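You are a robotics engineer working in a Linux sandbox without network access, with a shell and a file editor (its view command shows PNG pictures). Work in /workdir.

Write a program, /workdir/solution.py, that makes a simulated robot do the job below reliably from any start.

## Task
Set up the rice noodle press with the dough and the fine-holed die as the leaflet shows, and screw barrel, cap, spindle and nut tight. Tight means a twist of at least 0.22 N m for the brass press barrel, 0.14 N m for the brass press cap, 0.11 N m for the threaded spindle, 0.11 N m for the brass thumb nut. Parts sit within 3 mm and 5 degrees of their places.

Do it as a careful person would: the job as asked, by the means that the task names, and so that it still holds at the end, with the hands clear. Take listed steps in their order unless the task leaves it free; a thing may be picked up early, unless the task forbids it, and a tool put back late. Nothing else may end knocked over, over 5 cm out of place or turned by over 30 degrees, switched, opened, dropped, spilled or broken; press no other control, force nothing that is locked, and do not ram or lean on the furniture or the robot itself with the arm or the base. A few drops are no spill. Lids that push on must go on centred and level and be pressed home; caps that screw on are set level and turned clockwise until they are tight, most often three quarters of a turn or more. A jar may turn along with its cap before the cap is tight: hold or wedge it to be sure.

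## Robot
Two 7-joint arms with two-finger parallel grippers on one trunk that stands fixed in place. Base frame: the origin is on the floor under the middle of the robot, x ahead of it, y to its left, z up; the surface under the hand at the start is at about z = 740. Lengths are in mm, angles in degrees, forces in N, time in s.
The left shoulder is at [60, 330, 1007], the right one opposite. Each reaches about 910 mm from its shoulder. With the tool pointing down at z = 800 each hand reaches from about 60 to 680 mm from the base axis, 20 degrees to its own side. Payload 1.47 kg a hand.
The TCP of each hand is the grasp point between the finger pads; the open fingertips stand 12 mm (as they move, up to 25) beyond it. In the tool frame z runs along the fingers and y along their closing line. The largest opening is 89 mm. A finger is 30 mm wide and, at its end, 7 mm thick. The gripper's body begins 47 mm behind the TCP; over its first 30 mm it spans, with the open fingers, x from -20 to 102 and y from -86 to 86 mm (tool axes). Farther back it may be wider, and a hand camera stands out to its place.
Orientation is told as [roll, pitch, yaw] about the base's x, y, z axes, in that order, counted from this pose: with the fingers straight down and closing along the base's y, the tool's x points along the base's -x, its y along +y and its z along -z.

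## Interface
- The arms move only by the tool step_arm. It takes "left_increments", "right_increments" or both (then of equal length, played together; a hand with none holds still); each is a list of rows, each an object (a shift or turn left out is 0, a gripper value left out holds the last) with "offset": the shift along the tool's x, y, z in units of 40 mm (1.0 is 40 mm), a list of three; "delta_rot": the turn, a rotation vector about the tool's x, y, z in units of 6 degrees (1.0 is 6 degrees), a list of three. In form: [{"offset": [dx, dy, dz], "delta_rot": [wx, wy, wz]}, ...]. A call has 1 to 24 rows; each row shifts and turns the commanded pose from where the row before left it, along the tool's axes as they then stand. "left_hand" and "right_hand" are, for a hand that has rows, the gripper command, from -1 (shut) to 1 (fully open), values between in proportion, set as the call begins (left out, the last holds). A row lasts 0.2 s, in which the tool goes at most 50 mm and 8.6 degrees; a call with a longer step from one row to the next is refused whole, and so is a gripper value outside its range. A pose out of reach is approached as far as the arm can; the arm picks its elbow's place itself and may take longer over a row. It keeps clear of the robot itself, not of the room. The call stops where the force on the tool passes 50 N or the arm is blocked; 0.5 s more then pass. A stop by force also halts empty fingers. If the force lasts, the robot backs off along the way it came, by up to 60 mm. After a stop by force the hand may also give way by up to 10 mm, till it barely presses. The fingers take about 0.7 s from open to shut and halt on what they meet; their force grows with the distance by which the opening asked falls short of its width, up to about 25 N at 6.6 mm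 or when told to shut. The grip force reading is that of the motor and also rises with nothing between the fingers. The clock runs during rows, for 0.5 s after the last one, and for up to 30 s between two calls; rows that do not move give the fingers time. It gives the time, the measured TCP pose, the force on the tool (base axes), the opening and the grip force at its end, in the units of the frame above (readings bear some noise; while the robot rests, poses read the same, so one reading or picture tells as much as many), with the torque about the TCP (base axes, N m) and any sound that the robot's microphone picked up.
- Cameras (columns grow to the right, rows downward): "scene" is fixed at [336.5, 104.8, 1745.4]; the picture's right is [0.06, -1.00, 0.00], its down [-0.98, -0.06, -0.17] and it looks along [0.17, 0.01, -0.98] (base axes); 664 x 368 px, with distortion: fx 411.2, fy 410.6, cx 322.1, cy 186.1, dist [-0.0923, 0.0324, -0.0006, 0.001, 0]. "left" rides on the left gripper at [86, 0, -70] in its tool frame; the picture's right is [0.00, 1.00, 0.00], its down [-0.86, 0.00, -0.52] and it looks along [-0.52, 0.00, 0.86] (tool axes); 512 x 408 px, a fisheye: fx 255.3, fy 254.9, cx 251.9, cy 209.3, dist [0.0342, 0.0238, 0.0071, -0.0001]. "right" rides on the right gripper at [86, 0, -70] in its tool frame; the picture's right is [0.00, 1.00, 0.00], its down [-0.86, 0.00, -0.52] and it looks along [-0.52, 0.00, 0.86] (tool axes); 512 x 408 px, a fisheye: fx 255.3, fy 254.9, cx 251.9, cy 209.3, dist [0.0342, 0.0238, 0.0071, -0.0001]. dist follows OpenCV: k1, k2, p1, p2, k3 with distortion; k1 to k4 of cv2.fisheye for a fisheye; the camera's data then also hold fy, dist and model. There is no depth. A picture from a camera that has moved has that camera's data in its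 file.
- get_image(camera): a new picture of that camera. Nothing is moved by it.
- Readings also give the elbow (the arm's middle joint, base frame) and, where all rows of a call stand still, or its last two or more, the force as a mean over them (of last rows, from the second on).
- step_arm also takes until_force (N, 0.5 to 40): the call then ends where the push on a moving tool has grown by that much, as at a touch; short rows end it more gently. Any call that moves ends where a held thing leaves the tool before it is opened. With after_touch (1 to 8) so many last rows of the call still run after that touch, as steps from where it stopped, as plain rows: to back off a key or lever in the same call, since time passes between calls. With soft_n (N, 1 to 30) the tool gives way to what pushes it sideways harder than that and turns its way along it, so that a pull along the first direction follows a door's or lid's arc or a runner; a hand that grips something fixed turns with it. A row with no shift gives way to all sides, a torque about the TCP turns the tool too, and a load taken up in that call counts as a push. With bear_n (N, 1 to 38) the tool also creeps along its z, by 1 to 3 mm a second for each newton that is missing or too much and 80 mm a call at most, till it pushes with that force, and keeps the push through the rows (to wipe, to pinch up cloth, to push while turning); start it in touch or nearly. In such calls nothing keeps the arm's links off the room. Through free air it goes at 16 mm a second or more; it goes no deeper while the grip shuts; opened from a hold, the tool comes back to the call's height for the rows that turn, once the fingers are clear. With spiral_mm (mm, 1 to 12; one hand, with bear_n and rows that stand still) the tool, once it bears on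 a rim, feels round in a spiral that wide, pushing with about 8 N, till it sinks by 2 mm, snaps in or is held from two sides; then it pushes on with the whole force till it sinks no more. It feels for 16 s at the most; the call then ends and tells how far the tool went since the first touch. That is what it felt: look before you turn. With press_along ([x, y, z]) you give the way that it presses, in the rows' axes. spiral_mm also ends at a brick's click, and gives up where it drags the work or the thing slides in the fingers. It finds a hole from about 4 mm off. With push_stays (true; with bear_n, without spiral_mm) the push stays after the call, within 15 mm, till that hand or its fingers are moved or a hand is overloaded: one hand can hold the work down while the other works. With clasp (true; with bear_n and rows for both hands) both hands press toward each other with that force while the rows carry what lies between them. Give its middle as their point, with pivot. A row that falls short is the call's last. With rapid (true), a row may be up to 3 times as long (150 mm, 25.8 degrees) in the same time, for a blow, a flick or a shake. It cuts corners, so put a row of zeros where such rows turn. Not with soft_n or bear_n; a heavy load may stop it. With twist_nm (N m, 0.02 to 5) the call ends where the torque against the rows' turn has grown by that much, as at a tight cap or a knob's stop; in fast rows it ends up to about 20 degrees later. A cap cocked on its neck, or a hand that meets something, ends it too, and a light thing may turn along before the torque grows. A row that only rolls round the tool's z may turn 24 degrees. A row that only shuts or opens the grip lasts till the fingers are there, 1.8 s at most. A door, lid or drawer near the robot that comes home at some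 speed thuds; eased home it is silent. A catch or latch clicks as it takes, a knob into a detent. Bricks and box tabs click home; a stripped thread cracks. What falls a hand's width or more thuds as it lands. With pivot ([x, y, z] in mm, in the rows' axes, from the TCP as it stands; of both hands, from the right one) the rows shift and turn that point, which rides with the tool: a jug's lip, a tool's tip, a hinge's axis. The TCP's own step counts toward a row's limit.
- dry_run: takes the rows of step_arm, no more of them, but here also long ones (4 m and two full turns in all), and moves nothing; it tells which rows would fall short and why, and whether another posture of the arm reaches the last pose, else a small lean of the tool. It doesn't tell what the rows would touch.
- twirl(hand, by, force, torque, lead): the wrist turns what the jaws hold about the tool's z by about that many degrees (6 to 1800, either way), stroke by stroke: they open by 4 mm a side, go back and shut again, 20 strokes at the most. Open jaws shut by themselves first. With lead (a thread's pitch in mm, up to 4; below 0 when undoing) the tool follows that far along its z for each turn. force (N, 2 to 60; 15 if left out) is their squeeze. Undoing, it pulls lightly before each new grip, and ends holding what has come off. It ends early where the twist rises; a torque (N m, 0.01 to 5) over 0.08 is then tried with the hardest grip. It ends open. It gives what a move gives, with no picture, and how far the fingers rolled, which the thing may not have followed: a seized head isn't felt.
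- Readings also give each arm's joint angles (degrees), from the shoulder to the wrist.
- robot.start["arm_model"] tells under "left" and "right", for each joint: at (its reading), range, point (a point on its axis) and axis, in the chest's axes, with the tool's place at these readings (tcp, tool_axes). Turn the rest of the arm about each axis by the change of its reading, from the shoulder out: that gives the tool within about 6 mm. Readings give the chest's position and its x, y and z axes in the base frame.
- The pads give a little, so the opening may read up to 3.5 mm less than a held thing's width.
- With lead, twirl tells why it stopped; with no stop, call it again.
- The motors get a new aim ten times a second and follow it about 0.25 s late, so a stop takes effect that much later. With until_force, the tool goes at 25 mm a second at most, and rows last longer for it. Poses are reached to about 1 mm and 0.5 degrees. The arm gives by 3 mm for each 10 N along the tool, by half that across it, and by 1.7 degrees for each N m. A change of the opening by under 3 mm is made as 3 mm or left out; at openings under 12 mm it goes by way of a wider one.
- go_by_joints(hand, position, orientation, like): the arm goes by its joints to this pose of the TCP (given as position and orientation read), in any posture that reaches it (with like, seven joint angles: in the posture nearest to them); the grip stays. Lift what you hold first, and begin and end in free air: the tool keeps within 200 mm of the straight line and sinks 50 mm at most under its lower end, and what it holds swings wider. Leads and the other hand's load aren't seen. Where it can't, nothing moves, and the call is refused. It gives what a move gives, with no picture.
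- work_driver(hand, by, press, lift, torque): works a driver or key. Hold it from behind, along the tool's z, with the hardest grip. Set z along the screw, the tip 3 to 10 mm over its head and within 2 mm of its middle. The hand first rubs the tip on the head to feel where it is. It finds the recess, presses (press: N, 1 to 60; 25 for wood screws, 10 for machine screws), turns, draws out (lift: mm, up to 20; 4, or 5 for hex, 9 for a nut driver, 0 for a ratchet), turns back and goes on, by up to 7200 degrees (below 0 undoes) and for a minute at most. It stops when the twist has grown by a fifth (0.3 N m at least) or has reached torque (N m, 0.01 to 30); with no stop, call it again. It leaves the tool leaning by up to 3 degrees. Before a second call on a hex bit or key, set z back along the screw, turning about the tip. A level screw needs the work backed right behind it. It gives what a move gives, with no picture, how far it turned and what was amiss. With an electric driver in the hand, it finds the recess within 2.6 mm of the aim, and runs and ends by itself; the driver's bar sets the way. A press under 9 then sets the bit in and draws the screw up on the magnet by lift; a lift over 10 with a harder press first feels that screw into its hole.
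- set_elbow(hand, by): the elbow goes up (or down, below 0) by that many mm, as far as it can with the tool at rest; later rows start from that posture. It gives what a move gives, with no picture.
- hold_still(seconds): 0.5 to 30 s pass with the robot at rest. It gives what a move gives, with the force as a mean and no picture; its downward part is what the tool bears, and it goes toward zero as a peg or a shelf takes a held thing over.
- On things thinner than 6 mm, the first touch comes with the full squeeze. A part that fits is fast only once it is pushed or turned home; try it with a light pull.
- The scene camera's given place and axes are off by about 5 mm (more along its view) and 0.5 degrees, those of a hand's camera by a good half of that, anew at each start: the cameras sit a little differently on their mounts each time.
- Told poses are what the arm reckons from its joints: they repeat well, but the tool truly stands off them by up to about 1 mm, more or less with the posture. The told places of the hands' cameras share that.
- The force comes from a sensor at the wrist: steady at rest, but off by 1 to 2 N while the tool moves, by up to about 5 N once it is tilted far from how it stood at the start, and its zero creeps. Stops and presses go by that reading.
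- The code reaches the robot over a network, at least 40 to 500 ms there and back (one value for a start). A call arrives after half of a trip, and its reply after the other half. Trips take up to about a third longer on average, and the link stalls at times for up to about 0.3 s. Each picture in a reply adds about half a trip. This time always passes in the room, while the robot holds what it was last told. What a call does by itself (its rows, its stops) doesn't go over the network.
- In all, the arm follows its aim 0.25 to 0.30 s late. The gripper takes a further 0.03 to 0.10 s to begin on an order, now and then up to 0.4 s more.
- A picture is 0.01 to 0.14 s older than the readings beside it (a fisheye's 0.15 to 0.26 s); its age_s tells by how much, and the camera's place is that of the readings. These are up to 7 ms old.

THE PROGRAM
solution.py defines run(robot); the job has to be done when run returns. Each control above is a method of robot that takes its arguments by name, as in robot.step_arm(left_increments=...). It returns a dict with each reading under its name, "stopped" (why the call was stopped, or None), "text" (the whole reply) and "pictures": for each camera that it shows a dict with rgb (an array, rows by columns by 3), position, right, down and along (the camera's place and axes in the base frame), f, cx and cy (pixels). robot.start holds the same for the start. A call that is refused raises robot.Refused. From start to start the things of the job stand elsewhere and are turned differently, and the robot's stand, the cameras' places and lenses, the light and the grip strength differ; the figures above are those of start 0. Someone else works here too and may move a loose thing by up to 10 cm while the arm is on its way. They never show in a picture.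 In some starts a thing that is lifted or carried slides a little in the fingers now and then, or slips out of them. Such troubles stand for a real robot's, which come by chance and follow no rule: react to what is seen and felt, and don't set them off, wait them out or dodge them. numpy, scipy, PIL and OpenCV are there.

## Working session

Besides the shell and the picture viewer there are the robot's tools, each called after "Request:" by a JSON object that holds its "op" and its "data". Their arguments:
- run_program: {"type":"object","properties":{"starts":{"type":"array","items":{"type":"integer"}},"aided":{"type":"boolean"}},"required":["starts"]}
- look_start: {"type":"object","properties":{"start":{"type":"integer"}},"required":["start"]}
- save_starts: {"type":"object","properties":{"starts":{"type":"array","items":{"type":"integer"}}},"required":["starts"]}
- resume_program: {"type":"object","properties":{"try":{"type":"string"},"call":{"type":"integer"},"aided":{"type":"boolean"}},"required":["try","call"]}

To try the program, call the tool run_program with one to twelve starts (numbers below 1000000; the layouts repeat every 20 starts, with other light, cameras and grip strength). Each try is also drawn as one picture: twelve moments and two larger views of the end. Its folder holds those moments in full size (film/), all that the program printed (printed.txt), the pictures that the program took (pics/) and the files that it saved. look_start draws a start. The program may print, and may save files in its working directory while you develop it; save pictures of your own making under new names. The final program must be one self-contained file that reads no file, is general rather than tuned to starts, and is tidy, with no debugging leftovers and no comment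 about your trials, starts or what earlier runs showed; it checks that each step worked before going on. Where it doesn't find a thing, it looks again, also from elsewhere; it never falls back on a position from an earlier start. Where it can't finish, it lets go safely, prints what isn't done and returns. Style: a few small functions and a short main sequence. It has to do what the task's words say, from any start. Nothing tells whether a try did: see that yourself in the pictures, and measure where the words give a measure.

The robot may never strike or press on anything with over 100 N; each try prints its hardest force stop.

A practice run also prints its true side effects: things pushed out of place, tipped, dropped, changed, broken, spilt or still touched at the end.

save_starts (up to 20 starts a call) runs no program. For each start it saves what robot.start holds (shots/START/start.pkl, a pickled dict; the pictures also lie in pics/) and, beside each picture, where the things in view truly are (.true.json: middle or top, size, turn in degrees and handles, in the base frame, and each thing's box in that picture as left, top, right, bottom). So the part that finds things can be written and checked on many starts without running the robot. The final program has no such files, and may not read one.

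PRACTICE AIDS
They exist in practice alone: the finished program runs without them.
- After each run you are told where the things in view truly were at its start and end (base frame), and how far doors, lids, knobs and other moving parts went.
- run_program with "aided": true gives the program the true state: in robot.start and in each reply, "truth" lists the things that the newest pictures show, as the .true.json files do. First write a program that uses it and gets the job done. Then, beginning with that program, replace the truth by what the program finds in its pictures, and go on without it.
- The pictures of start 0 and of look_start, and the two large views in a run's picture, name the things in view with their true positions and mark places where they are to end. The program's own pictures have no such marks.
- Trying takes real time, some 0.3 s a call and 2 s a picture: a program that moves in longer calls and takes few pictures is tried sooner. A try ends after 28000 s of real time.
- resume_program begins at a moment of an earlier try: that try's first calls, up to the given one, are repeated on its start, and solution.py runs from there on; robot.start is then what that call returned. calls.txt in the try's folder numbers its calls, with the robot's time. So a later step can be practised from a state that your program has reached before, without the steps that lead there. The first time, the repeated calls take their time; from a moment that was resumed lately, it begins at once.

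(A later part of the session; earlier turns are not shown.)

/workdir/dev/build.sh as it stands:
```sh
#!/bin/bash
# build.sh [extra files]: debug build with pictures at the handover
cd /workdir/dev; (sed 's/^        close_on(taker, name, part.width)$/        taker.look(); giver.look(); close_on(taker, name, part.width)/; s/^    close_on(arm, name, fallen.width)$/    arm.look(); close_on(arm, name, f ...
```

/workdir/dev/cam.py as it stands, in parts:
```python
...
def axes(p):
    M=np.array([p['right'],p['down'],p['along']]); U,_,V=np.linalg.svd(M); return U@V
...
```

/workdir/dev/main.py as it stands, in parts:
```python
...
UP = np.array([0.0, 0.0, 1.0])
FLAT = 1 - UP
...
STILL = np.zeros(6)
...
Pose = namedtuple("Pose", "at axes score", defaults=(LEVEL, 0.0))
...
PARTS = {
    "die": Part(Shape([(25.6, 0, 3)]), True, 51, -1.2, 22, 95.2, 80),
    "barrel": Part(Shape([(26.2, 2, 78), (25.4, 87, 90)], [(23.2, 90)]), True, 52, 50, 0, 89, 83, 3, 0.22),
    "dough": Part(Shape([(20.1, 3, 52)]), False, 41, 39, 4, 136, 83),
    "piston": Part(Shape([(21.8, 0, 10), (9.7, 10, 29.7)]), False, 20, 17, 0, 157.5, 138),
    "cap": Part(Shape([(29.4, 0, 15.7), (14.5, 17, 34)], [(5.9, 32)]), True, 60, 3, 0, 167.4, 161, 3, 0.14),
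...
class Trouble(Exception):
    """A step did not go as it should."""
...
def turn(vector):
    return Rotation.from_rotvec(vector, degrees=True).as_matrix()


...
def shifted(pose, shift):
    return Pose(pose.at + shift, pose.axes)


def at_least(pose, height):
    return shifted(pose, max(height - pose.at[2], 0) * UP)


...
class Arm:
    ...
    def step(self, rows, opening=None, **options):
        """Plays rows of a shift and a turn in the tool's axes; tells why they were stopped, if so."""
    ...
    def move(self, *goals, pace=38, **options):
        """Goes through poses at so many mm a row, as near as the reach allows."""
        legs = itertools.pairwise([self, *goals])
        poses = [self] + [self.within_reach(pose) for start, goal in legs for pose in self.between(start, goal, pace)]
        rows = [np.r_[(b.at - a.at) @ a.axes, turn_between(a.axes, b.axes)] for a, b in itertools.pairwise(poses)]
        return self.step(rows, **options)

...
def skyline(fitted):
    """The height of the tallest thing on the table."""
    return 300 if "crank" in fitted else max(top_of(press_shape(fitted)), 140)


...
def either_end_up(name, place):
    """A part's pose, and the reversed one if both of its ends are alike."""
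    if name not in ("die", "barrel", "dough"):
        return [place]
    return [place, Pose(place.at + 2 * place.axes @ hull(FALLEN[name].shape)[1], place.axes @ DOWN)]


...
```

View /workdir/runs/026_start103/film.png

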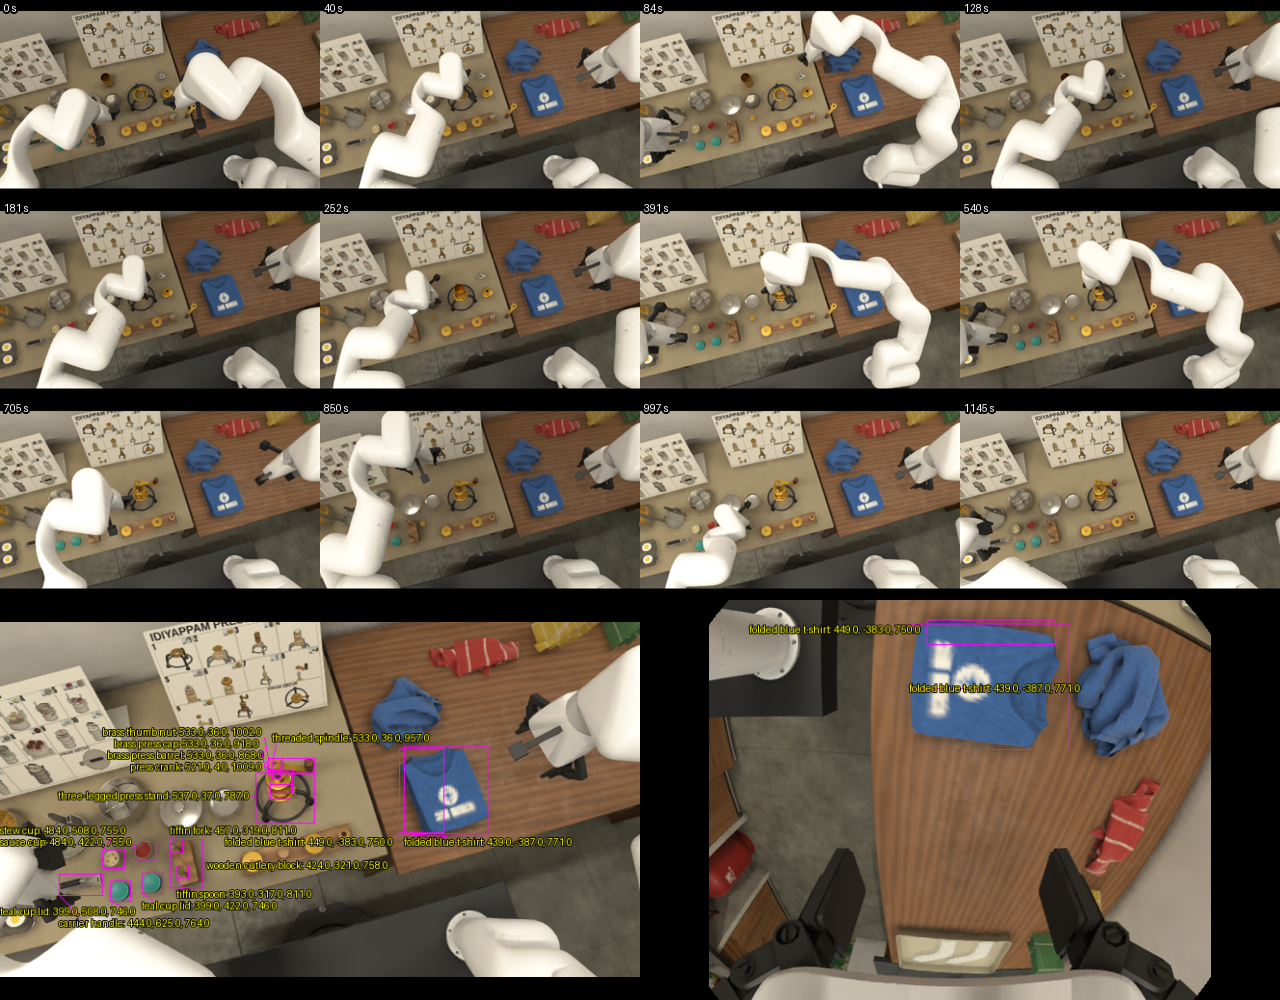

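```bash
cd /workdir; cat > tmp/p1.py <<'E'
import sys,glob,cv2,numpy as np
ims=[]
for a in sys.argv[2:]:
    s,lo,hi,*st=a.split(',')
    F=sorted(glob.glob(f'runs/{sys.argv[1]}_start{s}/pics/*.png'))
    for i in range(int(lo),min(int(hi),len(F)),int(st[0]) if st else 1):
        im=cv2.resize(cv2.imread(F[i]),(256,204),interpolation=cv2.INTER_AREA); cv2.putText(im,f'{s} #{i} '+F[i].split('/')[-1][:5],(2,14),0,.5,(255,255,0),1); ims.append(im)
while len(ims)%7: ims.append(ims[0]*0)
cv2.imwrite('tmp/a.png',np.vstack([np.hstack(ims[i:i+7]) for i in range(0,len(ims),7)]))
E
python tmp/p1.py 026 103,48,79
```

```text
(no output)
```

View /workdir/tmp/a.png

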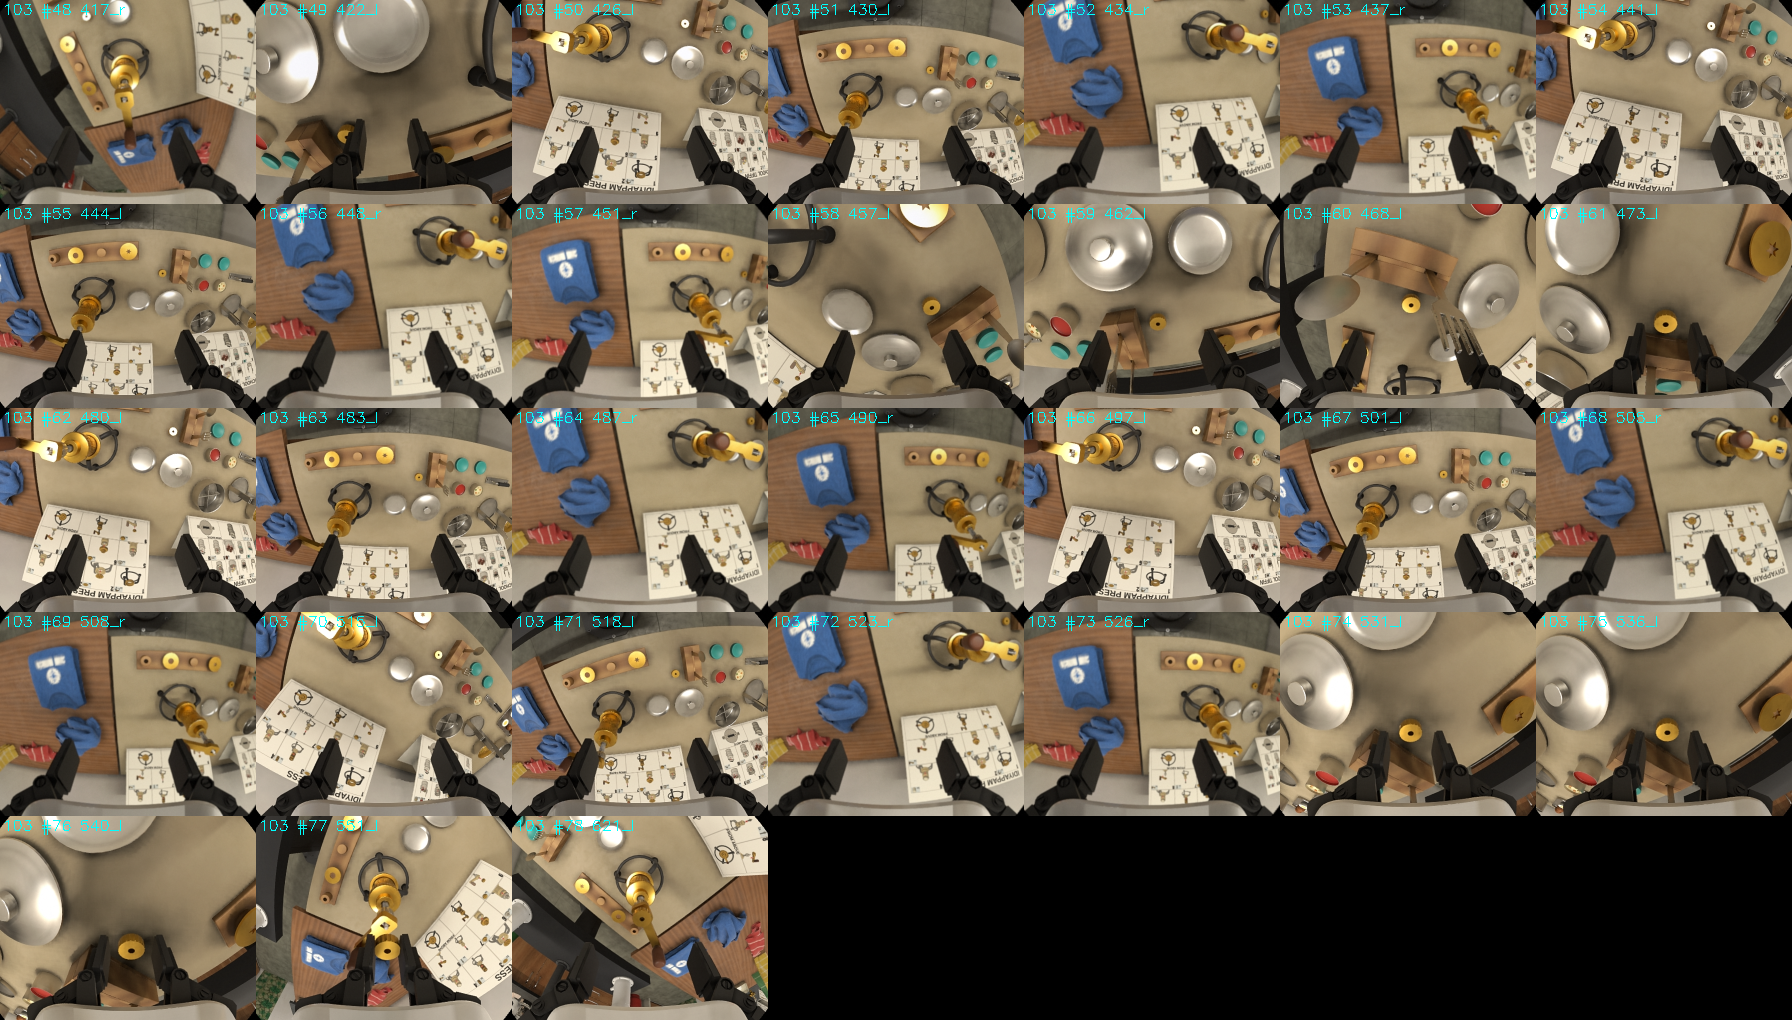

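```bash
cd /workdir; python tmp/p1.py 026 109,20,76
```

```text
(no output)
```

View /workdir/tmp/a.png

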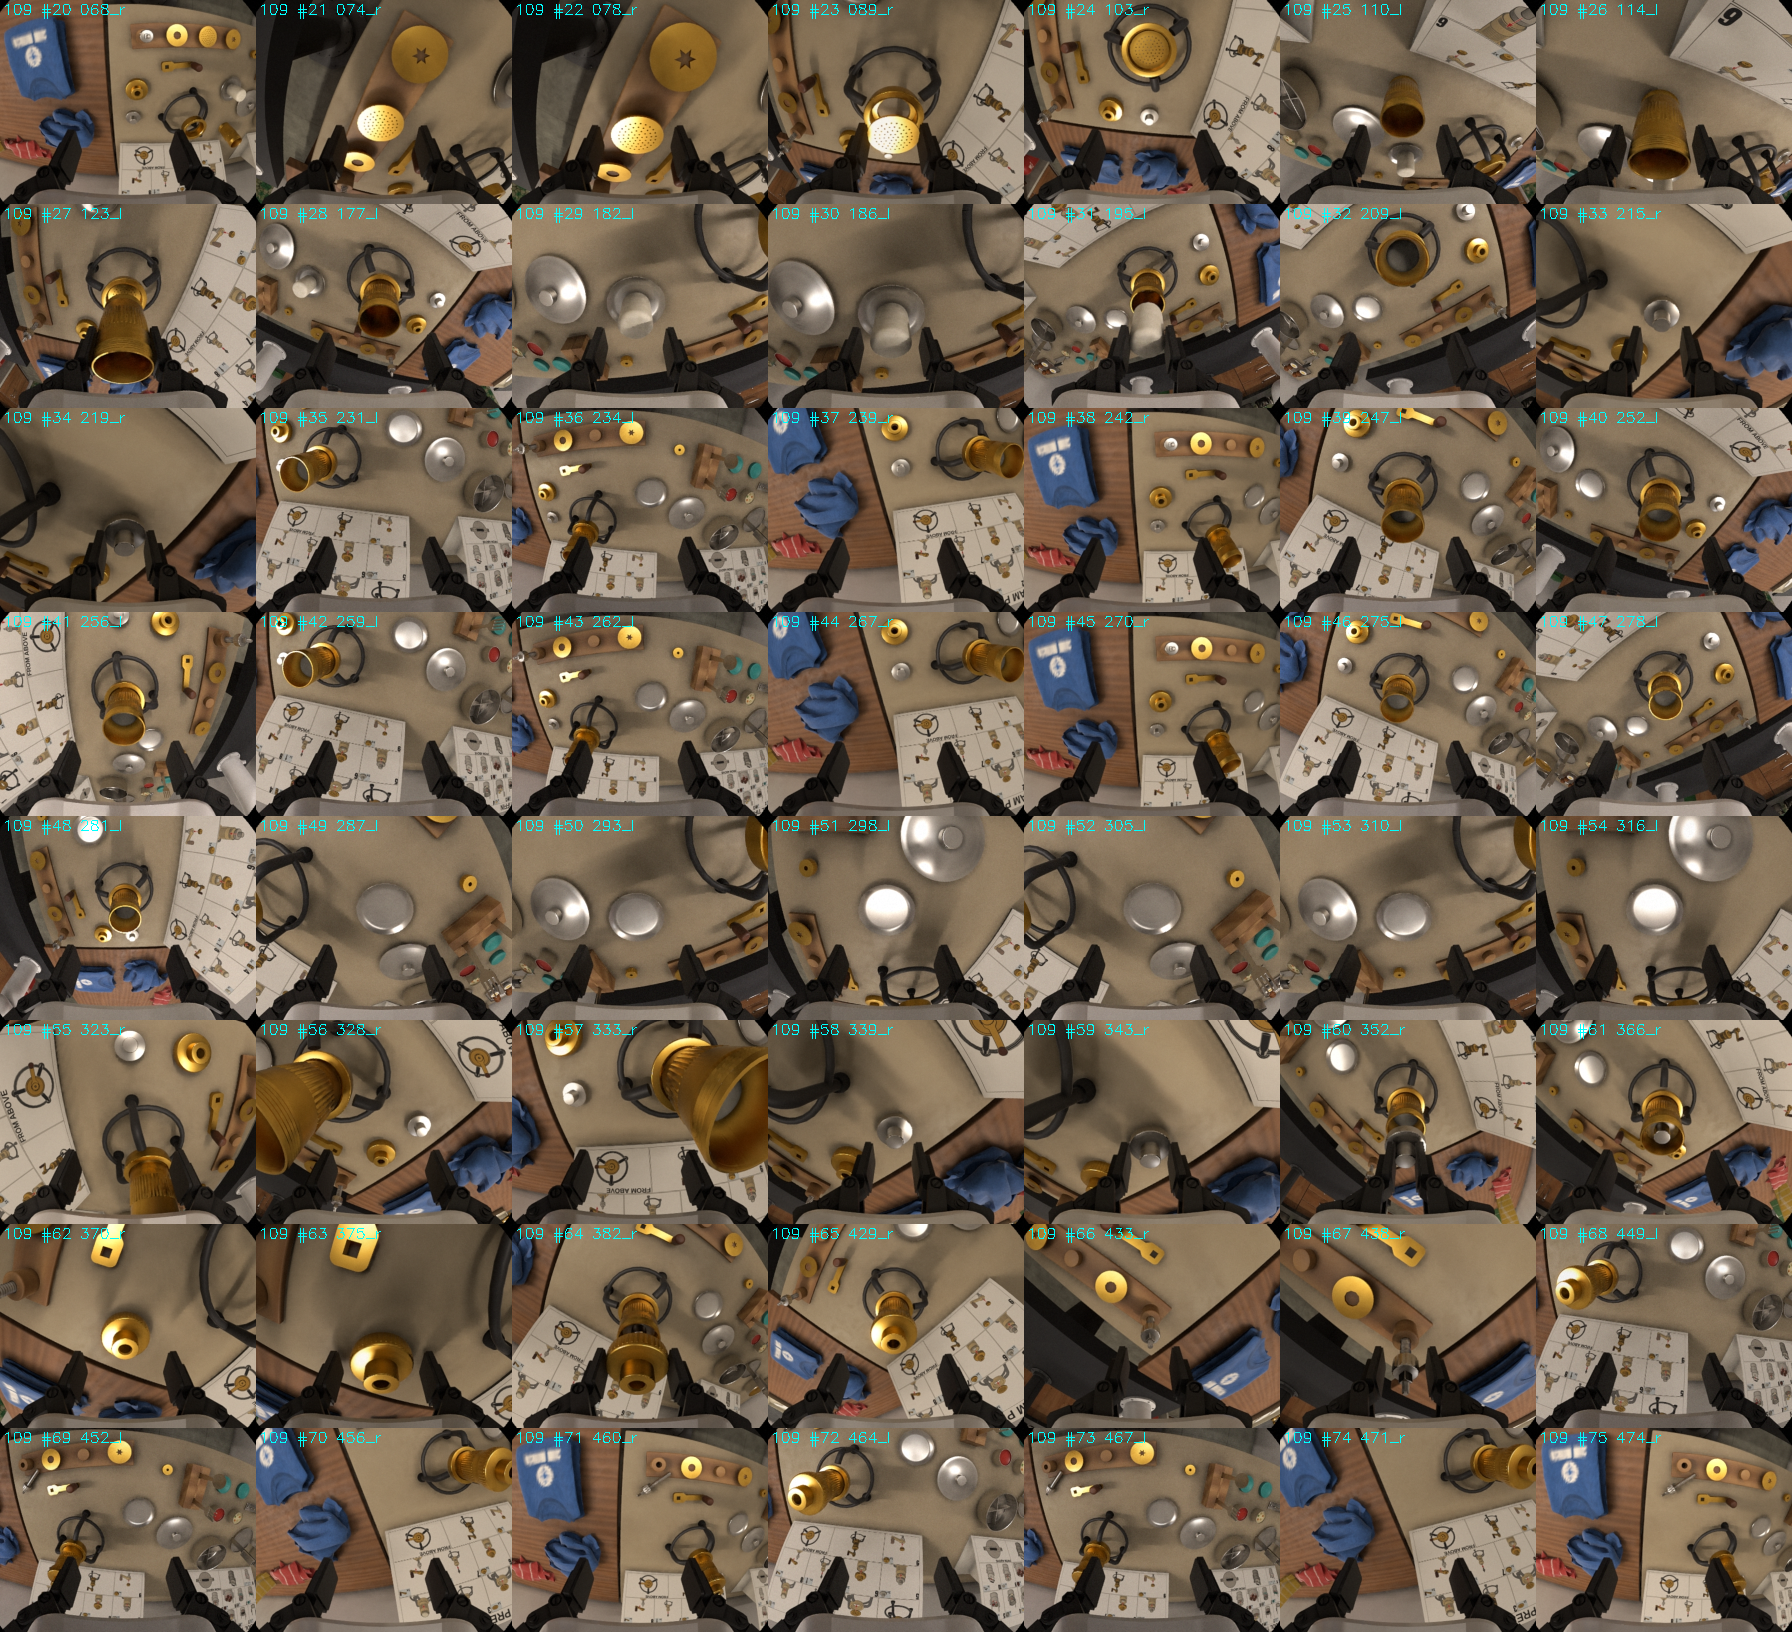

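```bash
cd /workdir; cat > dev/drop3.py <<'E'


_line_up, _run0, _plan, _survey = line_up, run, {}, survey
def line_up(bench, hold):
    rng, arm = _plan['rng'], hold.arm
    if hold.name not in _plan['parts']:
        return _line_up(bench, hold)
    _plan['parts'].remove(hold.name)
    top = shifted(arm, rng.uniform(60, 140) * UP); arm.move(top)
    if rng.random() < 0.35:
        top = shifted(at_least(top, skyline(bench.fitted) + hold.offset[2] + 25), rng.uniform(0, 0.6) * (bench.press - top.at) * FLAT); arm.move(top)
    arm.move(Pose(top.at, turn(-arm.axes[:, 1] * rng.uniform(0, 8 if hold.name in ('dough', 'die', 'spindle') else 20 if hold.name == 'barrel' else 40)) @ top.axes))
    arm.move(shifted(arm, 30 * UP), opening=hold.part.width + 3); arm.step([STILL] * 5)
    raise Trouble('DROPPED')


def survey(bench):
    _survey(bench)
    if _plan['rng'].random() < 0.3:
        print('FLIP'); bench.places['barrel'] = either_end_up('barrel', bench.places['barrel'])[-1]; _plan['parts'] = [p for p in _plan['parts'] if p != 'barrel'][:2]


def run(robot):
    rng = _plan['rng'] = np.random.default_rng(int(robot.start['pictures']['left']['rgb'].sum()))
    _plan['parts'] = list(rng.choice(list(PARTS), 3, replace=False, p=np.array([2, 3, 1, 1, 2, 2, 3, 3]) / 17))
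    _run0(robot)
E
grep -n 'close_on(taker\|close_on(arm, name, fallen' dev/main.py; dev/build.sh drop3.py; python -c "import solution"
```

```text
961:    close_on(arm, name, fallen.width)
990:        close_on(taker, name, part.width)
```

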